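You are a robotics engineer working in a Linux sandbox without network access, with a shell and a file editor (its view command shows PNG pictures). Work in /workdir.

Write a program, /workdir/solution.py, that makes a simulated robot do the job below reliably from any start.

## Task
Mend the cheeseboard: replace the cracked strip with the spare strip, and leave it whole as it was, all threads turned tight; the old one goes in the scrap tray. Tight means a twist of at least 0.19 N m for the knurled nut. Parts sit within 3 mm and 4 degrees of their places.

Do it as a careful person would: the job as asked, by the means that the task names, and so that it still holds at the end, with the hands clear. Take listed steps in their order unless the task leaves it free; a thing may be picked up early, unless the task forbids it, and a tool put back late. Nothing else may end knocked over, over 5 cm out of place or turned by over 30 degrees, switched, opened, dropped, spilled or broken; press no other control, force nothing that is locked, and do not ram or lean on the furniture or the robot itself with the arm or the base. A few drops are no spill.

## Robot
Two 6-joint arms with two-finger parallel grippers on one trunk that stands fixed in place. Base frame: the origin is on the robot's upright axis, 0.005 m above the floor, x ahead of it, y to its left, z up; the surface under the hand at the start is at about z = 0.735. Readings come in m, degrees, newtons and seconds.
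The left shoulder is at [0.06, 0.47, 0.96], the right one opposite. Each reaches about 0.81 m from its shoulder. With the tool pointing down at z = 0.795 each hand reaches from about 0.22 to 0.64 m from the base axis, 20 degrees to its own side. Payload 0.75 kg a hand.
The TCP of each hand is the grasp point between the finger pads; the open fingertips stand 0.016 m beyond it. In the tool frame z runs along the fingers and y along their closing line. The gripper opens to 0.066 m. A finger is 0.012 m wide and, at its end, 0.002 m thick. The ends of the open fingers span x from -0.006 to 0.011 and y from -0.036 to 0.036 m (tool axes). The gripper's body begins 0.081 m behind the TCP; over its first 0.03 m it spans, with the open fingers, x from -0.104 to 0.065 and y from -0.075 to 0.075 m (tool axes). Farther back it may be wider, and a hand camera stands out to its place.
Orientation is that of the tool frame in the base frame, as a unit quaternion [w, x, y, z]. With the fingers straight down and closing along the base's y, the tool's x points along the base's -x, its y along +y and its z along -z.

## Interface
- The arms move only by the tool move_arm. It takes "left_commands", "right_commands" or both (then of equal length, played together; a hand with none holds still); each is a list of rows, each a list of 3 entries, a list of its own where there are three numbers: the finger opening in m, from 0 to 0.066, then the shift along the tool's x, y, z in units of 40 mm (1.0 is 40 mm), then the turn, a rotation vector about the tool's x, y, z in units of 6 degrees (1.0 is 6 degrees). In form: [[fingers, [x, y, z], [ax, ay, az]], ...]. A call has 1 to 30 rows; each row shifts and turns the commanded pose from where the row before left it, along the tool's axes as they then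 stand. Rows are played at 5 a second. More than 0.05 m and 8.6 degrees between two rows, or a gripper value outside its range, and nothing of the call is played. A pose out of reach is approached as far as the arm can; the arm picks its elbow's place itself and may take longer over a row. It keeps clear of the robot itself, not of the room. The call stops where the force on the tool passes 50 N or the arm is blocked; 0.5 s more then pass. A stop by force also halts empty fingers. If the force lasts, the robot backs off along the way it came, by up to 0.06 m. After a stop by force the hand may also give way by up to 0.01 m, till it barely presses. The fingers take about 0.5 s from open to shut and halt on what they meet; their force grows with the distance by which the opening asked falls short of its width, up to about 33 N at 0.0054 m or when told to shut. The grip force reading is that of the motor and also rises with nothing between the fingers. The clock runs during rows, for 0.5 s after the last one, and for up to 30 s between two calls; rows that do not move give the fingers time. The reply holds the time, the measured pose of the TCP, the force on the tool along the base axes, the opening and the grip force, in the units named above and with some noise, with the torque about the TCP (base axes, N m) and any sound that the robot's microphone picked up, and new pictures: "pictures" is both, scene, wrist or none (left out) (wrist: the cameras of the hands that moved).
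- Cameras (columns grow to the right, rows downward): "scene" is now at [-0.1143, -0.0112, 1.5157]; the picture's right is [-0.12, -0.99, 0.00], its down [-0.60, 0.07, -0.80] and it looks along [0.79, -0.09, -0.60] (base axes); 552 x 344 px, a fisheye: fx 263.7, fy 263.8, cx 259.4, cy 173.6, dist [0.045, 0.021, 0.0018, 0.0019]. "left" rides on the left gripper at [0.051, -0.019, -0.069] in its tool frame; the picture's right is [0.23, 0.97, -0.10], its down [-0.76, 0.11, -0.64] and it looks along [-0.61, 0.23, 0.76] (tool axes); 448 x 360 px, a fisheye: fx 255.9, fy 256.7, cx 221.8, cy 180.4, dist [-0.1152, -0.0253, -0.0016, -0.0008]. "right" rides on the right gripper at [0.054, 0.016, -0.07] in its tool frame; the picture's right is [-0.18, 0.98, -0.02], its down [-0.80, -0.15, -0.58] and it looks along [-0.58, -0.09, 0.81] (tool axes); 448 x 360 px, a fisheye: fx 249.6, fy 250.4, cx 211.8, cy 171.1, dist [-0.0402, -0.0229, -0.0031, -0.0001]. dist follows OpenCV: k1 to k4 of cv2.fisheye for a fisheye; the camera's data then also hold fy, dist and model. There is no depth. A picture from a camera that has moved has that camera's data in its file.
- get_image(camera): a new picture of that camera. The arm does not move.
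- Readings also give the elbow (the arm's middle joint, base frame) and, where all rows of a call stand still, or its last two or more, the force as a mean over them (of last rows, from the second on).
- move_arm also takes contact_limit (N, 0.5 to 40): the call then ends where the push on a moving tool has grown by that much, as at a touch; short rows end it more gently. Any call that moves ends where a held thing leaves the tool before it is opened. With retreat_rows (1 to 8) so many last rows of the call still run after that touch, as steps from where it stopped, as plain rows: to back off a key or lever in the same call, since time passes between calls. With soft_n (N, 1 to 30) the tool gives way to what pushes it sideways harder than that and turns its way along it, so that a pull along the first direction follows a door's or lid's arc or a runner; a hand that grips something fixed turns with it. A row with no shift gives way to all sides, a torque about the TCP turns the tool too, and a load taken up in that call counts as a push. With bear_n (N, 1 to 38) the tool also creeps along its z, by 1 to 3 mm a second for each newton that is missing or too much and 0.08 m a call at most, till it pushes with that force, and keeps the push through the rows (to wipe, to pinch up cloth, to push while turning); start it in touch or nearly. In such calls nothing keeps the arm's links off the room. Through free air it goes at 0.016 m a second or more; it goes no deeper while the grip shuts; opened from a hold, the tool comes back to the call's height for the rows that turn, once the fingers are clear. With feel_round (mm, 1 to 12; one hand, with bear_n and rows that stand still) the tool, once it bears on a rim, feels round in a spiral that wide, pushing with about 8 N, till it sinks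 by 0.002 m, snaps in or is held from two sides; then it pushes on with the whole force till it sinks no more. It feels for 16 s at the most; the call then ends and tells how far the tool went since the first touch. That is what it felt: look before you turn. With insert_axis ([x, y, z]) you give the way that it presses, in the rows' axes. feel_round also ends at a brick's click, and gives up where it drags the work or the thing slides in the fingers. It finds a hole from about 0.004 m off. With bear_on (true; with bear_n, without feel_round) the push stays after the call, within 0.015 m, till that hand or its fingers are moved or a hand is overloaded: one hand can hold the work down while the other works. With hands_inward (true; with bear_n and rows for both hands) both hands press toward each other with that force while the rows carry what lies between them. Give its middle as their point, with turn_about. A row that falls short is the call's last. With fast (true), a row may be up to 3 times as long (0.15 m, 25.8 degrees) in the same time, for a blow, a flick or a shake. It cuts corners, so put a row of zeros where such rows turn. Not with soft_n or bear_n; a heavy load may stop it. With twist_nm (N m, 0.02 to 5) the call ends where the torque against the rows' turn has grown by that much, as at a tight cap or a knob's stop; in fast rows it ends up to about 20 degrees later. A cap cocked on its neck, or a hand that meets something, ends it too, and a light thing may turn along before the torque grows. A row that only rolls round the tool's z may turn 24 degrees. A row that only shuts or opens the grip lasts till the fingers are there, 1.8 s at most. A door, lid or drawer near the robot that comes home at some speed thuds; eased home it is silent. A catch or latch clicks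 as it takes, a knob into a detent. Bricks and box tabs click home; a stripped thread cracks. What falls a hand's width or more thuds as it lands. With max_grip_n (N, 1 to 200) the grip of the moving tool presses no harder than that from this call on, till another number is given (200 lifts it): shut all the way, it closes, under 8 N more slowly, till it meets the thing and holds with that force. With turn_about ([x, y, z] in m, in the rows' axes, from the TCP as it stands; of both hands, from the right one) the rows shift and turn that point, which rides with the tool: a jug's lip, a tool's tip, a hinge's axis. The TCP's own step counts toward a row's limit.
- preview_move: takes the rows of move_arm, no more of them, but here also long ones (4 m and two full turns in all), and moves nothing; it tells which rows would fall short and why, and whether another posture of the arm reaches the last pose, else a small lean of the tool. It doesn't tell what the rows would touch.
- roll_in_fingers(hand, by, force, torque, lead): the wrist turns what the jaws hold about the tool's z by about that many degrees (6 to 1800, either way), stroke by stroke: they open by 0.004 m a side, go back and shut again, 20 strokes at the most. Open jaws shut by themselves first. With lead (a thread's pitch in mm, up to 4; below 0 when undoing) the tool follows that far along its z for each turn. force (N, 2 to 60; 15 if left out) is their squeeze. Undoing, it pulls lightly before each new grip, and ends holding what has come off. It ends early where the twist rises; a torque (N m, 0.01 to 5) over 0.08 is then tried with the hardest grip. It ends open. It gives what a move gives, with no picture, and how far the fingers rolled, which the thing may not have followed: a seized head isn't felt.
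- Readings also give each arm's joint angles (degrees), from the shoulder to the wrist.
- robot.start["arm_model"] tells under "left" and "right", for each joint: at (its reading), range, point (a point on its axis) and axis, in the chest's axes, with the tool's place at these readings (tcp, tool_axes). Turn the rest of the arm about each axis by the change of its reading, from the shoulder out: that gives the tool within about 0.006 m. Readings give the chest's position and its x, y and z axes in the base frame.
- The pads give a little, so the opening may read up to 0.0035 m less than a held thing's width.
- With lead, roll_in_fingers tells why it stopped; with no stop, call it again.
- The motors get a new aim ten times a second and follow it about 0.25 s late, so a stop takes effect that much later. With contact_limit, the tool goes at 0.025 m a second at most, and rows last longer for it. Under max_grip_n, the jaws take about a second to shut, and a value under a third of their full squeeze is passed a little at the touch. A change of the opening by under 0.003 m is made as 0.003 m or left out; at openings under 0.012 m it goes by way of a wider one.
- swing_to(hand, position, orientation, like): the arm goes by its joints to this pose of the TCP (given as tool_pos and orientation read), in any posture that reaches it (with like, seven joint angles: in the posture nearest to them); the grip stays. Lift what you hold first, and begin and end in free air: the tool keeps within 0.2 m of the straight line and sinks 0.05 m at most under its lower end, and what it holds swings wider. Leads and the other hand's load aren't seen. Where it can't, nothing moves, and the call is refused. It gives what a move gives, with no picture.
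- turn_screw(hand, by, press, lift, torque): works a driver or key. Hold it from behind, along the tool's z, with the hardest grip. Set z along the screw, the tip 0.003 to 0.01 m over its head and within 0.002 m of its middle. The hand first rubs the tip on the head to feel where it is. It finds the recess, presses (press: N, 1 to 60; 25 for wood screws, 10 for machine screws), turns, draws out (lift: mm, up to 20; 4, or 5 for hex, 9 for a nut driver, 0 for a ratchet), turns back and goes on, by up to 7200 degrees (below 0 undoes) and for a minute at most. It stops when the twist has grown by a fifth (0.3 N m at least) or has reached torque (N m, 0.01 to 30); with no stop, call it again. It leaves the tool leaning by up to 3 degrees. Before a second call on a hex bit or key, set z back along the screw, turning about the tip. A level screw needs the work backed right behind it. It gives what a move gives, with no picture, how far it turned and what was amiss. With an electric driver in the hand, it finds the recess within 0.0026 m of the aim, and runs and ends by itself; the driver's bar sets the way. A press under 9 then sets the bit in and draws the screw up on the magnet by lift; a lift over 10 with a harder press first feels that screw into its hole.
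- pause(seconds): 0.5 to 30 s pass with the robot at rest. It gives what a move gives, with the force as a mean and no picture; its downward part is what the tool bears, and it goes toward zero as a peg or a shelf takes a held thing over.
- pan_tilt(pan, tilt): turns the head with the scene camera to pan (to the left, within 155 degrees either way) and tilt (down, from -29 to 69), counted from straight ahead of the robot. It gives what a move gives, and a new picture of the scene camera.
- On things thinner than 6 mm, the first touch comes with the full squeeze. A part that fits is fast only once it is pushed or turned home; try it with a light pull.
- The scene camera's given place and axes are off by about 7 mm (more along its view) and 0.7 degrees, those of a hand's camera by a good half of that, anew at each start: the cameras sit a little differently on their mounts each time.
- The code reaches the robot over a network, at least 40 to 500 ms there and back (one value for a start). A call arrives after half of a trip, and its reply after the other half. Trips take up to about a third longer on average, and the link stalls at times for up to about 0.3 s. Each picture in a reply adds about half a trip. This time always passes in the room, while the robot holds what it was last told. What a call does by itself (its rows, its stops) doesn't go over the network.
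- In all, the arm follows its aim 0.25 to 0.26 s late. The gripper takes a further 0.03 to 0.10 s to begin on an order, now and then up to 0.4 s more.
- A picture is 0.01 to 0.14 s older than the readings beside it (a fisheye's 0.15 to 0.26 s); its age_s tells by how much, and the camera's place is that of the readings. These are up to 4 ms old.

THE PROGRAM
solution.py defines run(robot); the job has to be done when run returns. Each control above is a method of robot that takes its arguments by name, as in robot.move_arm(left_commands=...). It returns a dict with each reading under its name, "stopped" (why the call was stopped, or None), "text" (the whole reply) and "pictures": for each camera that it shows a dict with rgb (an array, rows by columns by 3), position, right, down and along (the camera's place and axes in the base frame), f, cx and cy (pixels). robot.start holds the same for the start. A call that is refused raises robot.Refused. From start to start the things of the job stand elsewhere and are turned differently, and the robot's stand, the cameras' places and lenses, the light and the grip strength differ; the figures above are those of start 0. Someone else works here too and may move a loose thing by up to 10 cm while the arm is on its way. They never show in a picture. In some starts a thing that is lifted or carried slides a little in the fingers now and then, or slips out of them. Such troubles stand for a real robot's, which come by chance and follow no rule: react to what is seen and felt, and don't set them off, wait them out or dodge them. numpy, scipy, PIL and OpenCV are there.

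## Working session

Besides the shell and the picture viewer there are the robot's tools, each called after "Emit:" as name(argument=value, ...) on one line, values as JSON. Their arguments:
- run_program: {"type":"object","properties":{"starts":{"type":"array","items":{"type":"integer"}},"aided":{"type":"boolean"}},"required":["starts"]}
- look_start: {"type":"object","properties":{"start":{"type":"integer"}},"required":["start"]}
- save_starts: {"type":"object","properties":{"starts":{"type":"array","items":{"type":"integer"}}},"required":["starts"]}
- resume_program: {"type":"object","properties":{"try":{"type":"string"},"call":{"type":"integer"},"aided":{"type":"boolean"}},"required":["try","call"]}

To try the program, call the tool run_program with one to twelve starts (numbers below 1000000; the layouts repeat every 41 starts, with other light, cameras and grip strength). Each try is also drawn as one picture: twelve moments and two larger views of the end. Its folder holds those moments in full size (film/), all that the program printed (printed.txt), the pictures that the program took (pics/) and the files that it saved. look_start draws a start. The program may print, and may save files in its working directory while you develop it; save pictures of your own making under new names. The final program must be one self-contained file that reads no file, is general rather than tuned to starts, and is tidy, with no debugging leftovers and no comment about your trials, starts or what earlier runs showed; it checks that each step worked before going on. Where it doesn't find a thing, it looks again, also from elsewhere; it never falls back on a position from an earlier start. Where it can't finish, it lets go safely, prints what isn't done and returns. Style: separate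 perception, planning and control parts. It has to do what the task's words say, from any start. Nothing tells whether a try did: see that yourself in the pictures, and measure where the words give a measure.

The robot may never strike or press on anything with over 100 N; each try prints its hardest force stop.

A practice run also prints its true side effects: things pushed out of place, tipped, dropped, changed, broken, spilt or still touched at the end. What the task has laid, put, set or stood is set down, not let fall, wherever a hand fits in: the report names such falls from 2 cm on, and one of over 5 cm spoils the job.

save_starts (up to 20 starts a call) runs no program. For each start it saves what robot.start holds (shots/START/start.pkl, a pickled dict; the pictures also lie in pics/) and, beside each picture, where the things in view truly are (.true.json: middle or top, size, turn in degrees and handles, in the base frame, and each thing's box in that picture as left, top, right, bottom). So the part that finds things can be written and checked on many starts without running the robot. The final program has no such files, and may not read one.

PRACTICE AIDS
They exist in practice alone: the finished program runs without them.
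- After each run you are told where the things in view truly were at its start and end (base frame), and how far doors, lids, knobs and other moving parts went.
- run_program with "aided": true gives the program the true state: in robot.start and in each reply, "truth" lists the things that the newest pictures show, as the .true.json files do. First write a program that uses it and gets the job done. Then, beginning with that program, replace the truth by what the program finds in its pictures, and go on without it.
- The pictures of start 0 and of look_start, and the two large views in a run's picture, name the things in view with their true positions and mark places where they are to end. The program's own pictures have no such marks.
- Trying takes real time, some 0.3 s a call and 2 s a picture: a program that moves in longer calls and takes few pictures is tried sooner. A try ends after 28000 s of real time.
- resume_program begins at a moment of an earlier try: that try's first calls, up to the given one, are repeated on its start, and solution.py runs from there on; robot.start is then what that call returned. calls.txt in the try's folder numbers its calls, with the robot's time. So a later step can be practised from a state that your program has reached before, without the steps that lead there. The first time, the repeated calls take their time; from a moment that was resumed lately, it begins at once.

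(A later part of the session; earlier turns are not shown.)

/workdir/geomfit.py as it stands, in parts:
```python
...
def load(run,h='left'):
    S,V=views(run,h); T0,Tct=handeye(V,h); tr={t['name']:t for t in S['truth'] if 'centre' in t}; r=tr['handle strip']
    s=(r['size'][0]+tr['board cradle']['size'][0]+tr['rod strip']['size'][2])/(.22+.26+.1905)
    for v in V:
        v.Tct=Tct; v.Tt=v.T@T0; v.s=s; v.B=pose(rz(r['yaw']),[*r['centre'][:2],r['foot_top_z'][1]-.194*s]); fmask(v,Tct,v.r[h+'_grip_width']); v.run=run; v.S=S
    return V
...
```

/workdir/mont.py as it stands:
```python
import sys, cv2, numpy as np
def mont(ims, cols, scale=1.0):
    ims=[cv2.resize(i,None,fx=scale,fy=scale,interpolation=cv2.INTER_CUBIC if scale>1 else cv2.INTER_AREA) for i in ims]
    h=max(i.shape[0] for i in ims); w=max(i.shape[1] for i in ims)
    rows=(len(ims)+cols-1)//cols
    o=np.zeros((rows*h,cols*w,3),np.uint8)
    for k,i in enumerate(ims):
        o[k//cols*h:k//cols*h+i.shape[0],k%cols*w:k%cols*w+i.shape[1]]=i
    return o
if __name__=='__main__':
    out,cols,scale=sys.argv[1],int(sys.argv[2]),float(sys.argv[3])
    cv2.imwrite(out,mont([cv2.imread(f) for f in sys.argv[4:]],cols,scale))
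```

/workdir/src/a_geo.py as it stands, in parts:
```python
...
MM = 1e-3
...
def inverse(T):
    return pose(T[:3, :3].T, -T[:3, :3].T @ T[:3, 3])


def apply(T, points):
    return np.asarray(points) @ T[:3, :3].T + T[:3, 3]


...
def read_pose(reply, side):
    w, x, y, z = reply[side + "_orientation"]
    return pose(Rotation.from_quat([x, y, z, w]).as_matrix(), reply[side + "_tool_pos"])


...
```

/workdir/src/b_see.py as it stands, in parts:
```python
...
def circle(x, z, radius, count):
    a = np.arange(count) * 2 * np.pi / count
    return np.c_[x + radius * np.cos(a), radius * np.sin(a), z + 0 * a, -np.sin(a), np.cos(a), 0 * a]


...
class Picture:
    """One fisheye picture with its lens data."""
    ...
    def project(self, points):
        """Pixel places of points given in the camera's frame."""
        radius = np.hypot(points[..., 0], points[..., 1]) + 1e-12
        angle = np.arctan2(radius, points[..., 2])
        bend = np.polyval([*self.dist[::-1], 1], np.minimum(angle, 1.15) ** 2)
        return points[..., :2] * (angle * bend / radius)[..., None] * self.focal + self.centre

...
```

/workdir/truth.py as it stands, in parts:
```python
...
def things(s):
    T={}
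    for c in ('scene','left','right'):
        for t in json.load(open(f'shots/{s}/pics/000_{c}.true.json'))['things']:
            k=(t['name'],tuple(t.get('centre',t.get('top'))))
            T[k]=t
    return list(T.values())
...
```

View /workdir/runs/016_start1/film.png

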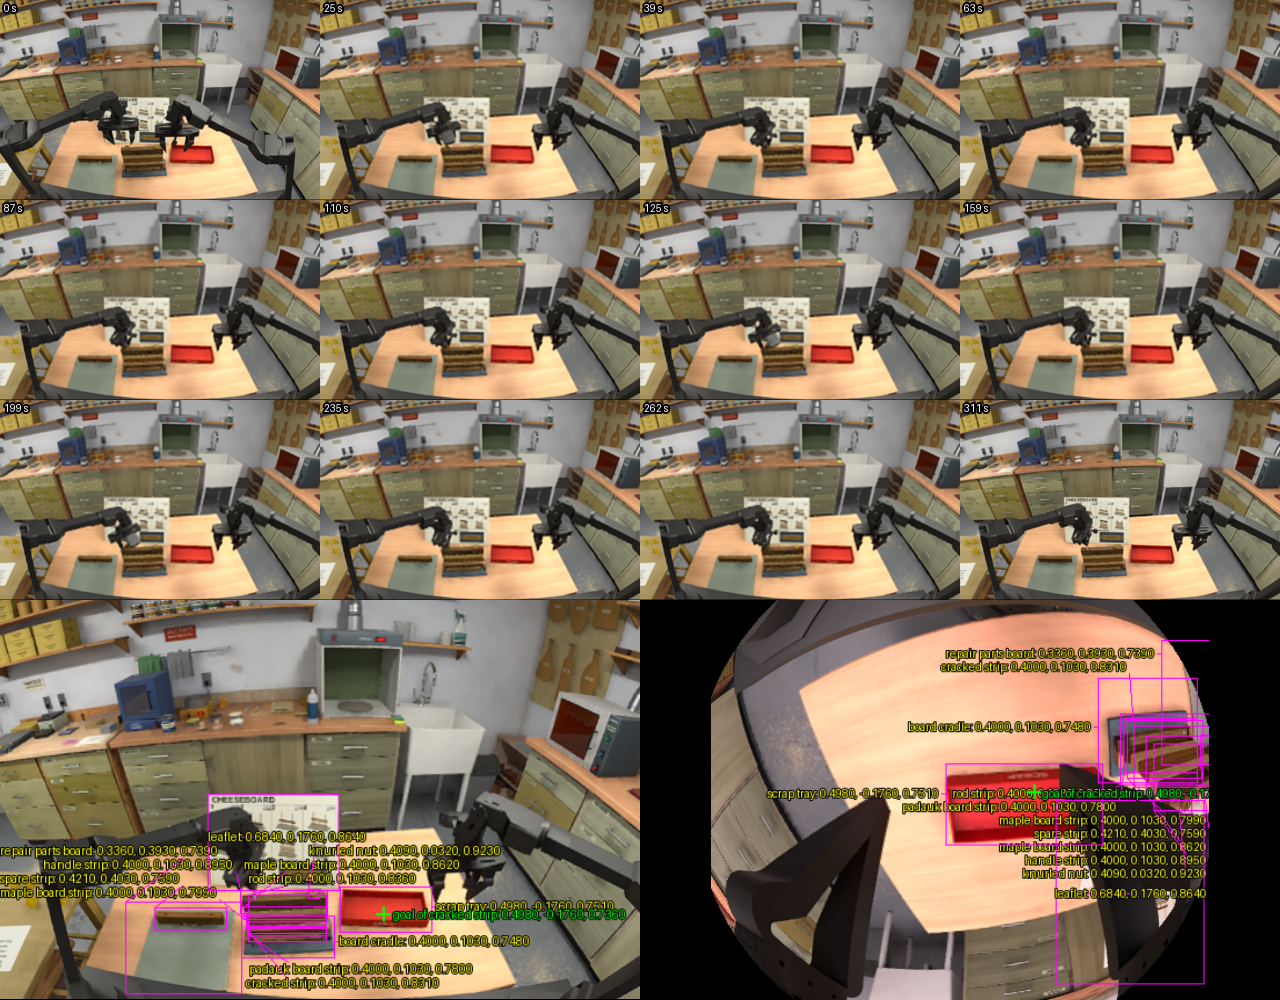

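```bash
cd /workdir && python3 -c "
from truth import things
for k in range(13,40):
    T=things(k); g=lambda n:([t for t in T if t['name']==n and 'centre' in t]+[None])[0]
    print(k,*[(n[:3],*g(n)['centre'][:2],g(n)['yaw']) for n in('rod strip','spare strip','repair parts board','scrap tray') if g(n)],round(g('rod strip')['size'][0]/.22,2))
for t in things(1): print(t)
" | tr -d "'," 
```

```text
13 (rod 0.452 0.076 -84.0) (spa 0.486 0.376 -84.0) (scr 0.414 -0.232 -94.0) 1.07
14 (rod 0.38 0.136 -88.0) (spa 0.433 0.433 -88.0) (rep 0.341 0.43 -88.0) (scr 0.451 -0.165 -96.0) 1.02
15 (rod 0.411 0.137 -94.0) (spa 0.497 0.426 -94.0) (rep 0.402 0.433 -94.0) (scr 0.312 -0.188 -94.0) 1.05
16 (rod 0.379 0.122 -90.0) (spa 0.439 0.417 -90.0) (scr 0.386 -0.193 -77.0) 1.02
17 (rod 0.439 0.11 -88.0) (spa 0.484 0.408 -88.0) (rep 0.397 0.404 -88.0) (scr 0.372 -0.174 -89.0) 0.97
18 (rod 0.427 0.109 -96.0) (spa 0.516 0.397 -96.0) (rep 0.426 0.406 -96.0) (scr 0.372 -0.203 -98.0) 1.0
19 (rod 0.424 0.059 -88.0) (spa 0.471 0.356 -88.0) (rep 0.42 0.344 -85.0) (scr 0.461 -0.233 -62.0) 0.97
20 (rod 0.442 0.036 -88.0) (spa 0.487 0.333 -88.0) (rep 0.4 0.329 -88.0) (scr 0.451 -0.255 -82.0) 0.97
21 (rod 0.447 0.157 -87.0) (spa 0.491 0.455 -87.0) (scr 0.376 -0.165 -100.0) 0.98
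22 (rod 0.368 0.077 -95.0) (spa 0.45 0.366 -95.0) (rep 0.363 0.373 -95.0) (scr 0.338 -0.224 -85.0) 0.97
23 (rod 0.418 0.096 -86.0) (spa 0.452 0.395 -86.0) (rep 0.367 0.388 -86.0) (scr 0.464 -0.194 -82.0) 0.96
24 (rod 0.456 0.058 -86.0) (spa 0.5 0.357 -86.0) (rep 0.406 0.351 -86.0) (scr 0.503 -0.262 -85.0) 1.04
25 (rod 0.441 0.088 -84.0) (spa 0.471 0.387 -84.0) (scr 0.362 -0.248 -91.0) 0.99
26 (rod 0.436 0.039 -92.0) (spa 0.505 0.332 -92.0) (rep 0.415 0.335 -92.0) (scr 0.35 -0.286 -111.0) 1.0
27 (rod 0.407 0.207 -85.0) (spa 0.444 0.506 -85.0) (rep 0.354 0.499 -85.0) (scr 0.45 -0.091 -88.0) 1.01
28 (rod 0.382 0.101 -86.0) (spa 0.417 0.399 -86.0) (rep 0.333 0.393 -86.0) (scr 0.429 -0.186 -79.0) 0.94
29 (rod 0.451 0.09 -95.0) (spa 0.536 0.379 -95.0) (rep 0.445 0.386 -95.0) (scr 0.337 -0.236 -86.0) 1.02
30 (rod 0.442 0.083 -92.0) (spa 0.516 0.376 -92.0) (rep 0.423 0.379 -92.0) (scr 0.412 -0.246 -106.0) 1.04
31 (rod 0.399 0.159 -90.0) (spa 0.466 0.454 -90.0) (scr 0.417 -0.177 -86.0) 1.06
32 (rod 0.404 0.092 -97.0) (spa 0.492 0.379 -97.0) (rep 0.409 0.389 -97.0) (scr 0.273 -0.192 -101.0) 0.94
33 (rod 0.479 0.146 -86.0) (spa 0.524 0.445 -86.0) (scr 0.359 -0.12 -82.0) 1.05
34 (rod 0.4 0.121 -96.0) (spa 0.492 0.409 -96.0) (rep 0.399 0.418 -96.0) (scr 0.352 -0.215 -97.0) 1.04
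35 (rod 0.344 0.127 -88.0) (spa 0.4 0.424 -88.0) (rep 0.304 0.421 -88.0) (scr 0.392 -0.185 -69.0) 1.07
36 (rod 0.482 0.09 -94.0) (spa 0.56 0.381 -94.0) (scr 0.333 -0.21 -100.0) 1.0
37 (rod 0.44 0.058 -85.0) (spa 0.466 0.357 -85.0) (rep 0.419 0.363 -99.0) (scr 0.375 -0.268 -94.0) 0.94
38 (rod 0.422 0.095 -87.0) (spa 0.47 0.393 -87.0) (rep 0.377 0.388 -87.0) (scr 0.404 -0.22 -93.0) 1.04
39 (rod 0.373 0.111 -90.0) (spa 0.427 0.406 -90.0) (rep 0.342 0.406 -90.0) (scr 0.452 -0.162 -133.0) 0.95
{name: rod strip centre: [0.4 0.103 0.836] size: [0.209 0.021 0.181] yaw: -83.0 tilt: 0 foot_top_z: [0.745 0.926] box: [271 112 383 214]}
{name: padauk board strip centre: [0.4 0.103 0.78] size: [0.209 0.021 0.013] yaw: -83.0 tilt: 0 foot_top_z: [0.774 0.787] box: [274 117 387 160]}
{name: maple board strip centre: [0.4 0.103 0.799] size: [0.209 0.021 0.025] yaw: -83.0 tilt: 0 foot_top_z: [0.787 0.812] box: [274 119 394 169]}
{name: spare strip centre: [0.421 0.403 0.759] size: [0.209 0.021 0.038] yaw: -83.0 tilt: 0 foot_top_z: [0.74 0.778] box: [400 116 450 161]}
{name: maple board strip centre: [0.4 0.103 0.862] size: [0.209 0.021 0.025] yaw: -83.0 tilt: 0 foot_top_z: [0.85 0.874] box: [281 138 410 193]}
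{name: handle strip centre: [0.4 0.103 0.895] size: [0.209 0.021 0.042] yaw: -83.0 tilt: 0 foot_top_z: [0.874 0.916] box: [284 147 423 218]}
{name: knurled nut centre: [0.392 0.174 0.923] size: [0.024 0.024 0.014] yaw: -83.0 tilt: 0 foot_top_z: [0.916 0.93] box: [405 173 419 188]}
{name: knurled nut centre: [0.409 0.032 0.923] size: [0.024 0.024 0.014] yaw: -83.0 tilt: 0 foot_top_z: [0.916 0.93] box: [308 198 331 222]}
{name: cracked strip centre: [0.4 0.103 0.831] size: [0.209 0.021 0.038] yaw: -83.0 tilt: 0 foot_top_z: [0.812 0.85] box: [277 126 404 183]}
{name: scrap tray top: [0.498 -0.176 0.736] size: [0.247 0.105] yaw: -93.0}
{name: board cradle centre: [0.4 0.103 0.748] size: [0.247 0.11 0.032] yaw: -83.0 tilt: 0 foot_top_z: [0.732 0.764] box: [253 79 388 176]}
{name: repair parts board centre: [0.336 0.393 0.739] size: [0.266 0.266 0.014] yaw: -83.0 tilt: 0 foot_top_z: [0.732 0.746] box: [354 2 456 164]}
{name: scrap tray centre: [0.498 -0.176 0.751] size: [0.257 0.114 0.038] yaw: -93.0 tilt: 0 foot_top_z: [0.732 0.77] box: [112 164 252 229]}
{name: leaflet centre: [0.684 0.176 0.864] size: [0.42 0.193 0.265] yaw: -89.0 tilt: 0 foot_top_z: [0.732 0.997] box: [249 200 432 360]}
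```

```bash
cd /workdir && ls runs; ls -t v | head -60 | tr '\n' ' '
```

```text
002_start9
004_start1
005_start1
006_start1
006_start4
006_start9
007_start1
008_start1
008_start2
009_start1
010_start1
011_start1
012_start1
012_start6
012_start8
013_start1
014_start1
015_start1
016_start1
m.jpg p_0_right.png p_0_scene.png p_19_right.png p_19_scene.png p_9_right.png p_9_scene.png p_35_right.png p_35_scene.png m2.jpg a.png b.png c.png 
```

```bash
cd /workdir && cat > hand.py <<'E'
import sys; sys.path.insert(0,'src')
from x_dev import *
from mont import mont
ims=[]
for k in (1,5,8,12):
    st=pickle.load(open(f'shots/{k}/start.pkl','rb'))
    p=Picture('scene',st['pictures']['scene']); K=7
    im=cv2.resize(p.rgb[...,::-1],None,fx=K,fy=K,interpolation=cv2.INTER_CUBIC)
    im=np.clip((im/255.)**.5*255,0,255).astype(np.uint8)
    T=read_pose(st,'left')
    P=np.array([(x,0,z) for x in range(-100,101,20) for z in (-81,-111,-141)]+[(0,0,0)])*MM
    for u in p.project(apply(inverse(p.stated)@T,P)): cv2.circle(im,tuple(((u+.5)*K).astype(int).tolist()),2,(0,0,255),-1)
    c=(p.project(apply(inverse(p.stated)@T,np.array([[0,0,-.08]])))[0]*K).astype(int)
    ims.append(im[c[1]-280:c[1]+280,c[0]-330:c[0]+330])
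cv2.imwrite('v/hand.png',mont(ims,2))
E
python3 hand.py
```

```text
Traceback (most recent call last):
  File "/workdir/hand.py", line 15, in <module>
    cv2.imwrite('v/hand.png',mont(ims,2))
                             ~~~~^^^^^^^
  File "/workdir/mont.py", line 3, in mont
    ims=[cv2.resize(i,None,fx=scale,fy=scale,interpolation=cv2.INTER_CUBIC if scale>1 else cv2.INTER_AREA) for i in ims]
         ~~~~~~~~~~^^^^^^^^^^^^^^^^^^^^^^^^^^^^^^^^^^^^^^^^^^^^^^^^^^^^^^^^^^^^^^^^^^^^^^^^^^^^^^^^^^^^^^^
cv2.error: OpenCV(4.12.0) /io/opencv/modules/imgproc/src/resize.cpp:4208: error: (-215:Assertion failed) !ssize.empty() in function 'resize'
```

```bash
cd /workdir && sed -i 's/im\[c\[1\]-280:c\[1\]+280,c\[0\]-330:c\[0\]+330\]/im[max(0,c[1]-280):c[1]+280,max(0,c[0]-330):c[0]+330]/' hand.py && python3 hand.py
```

```text
(no output)
```

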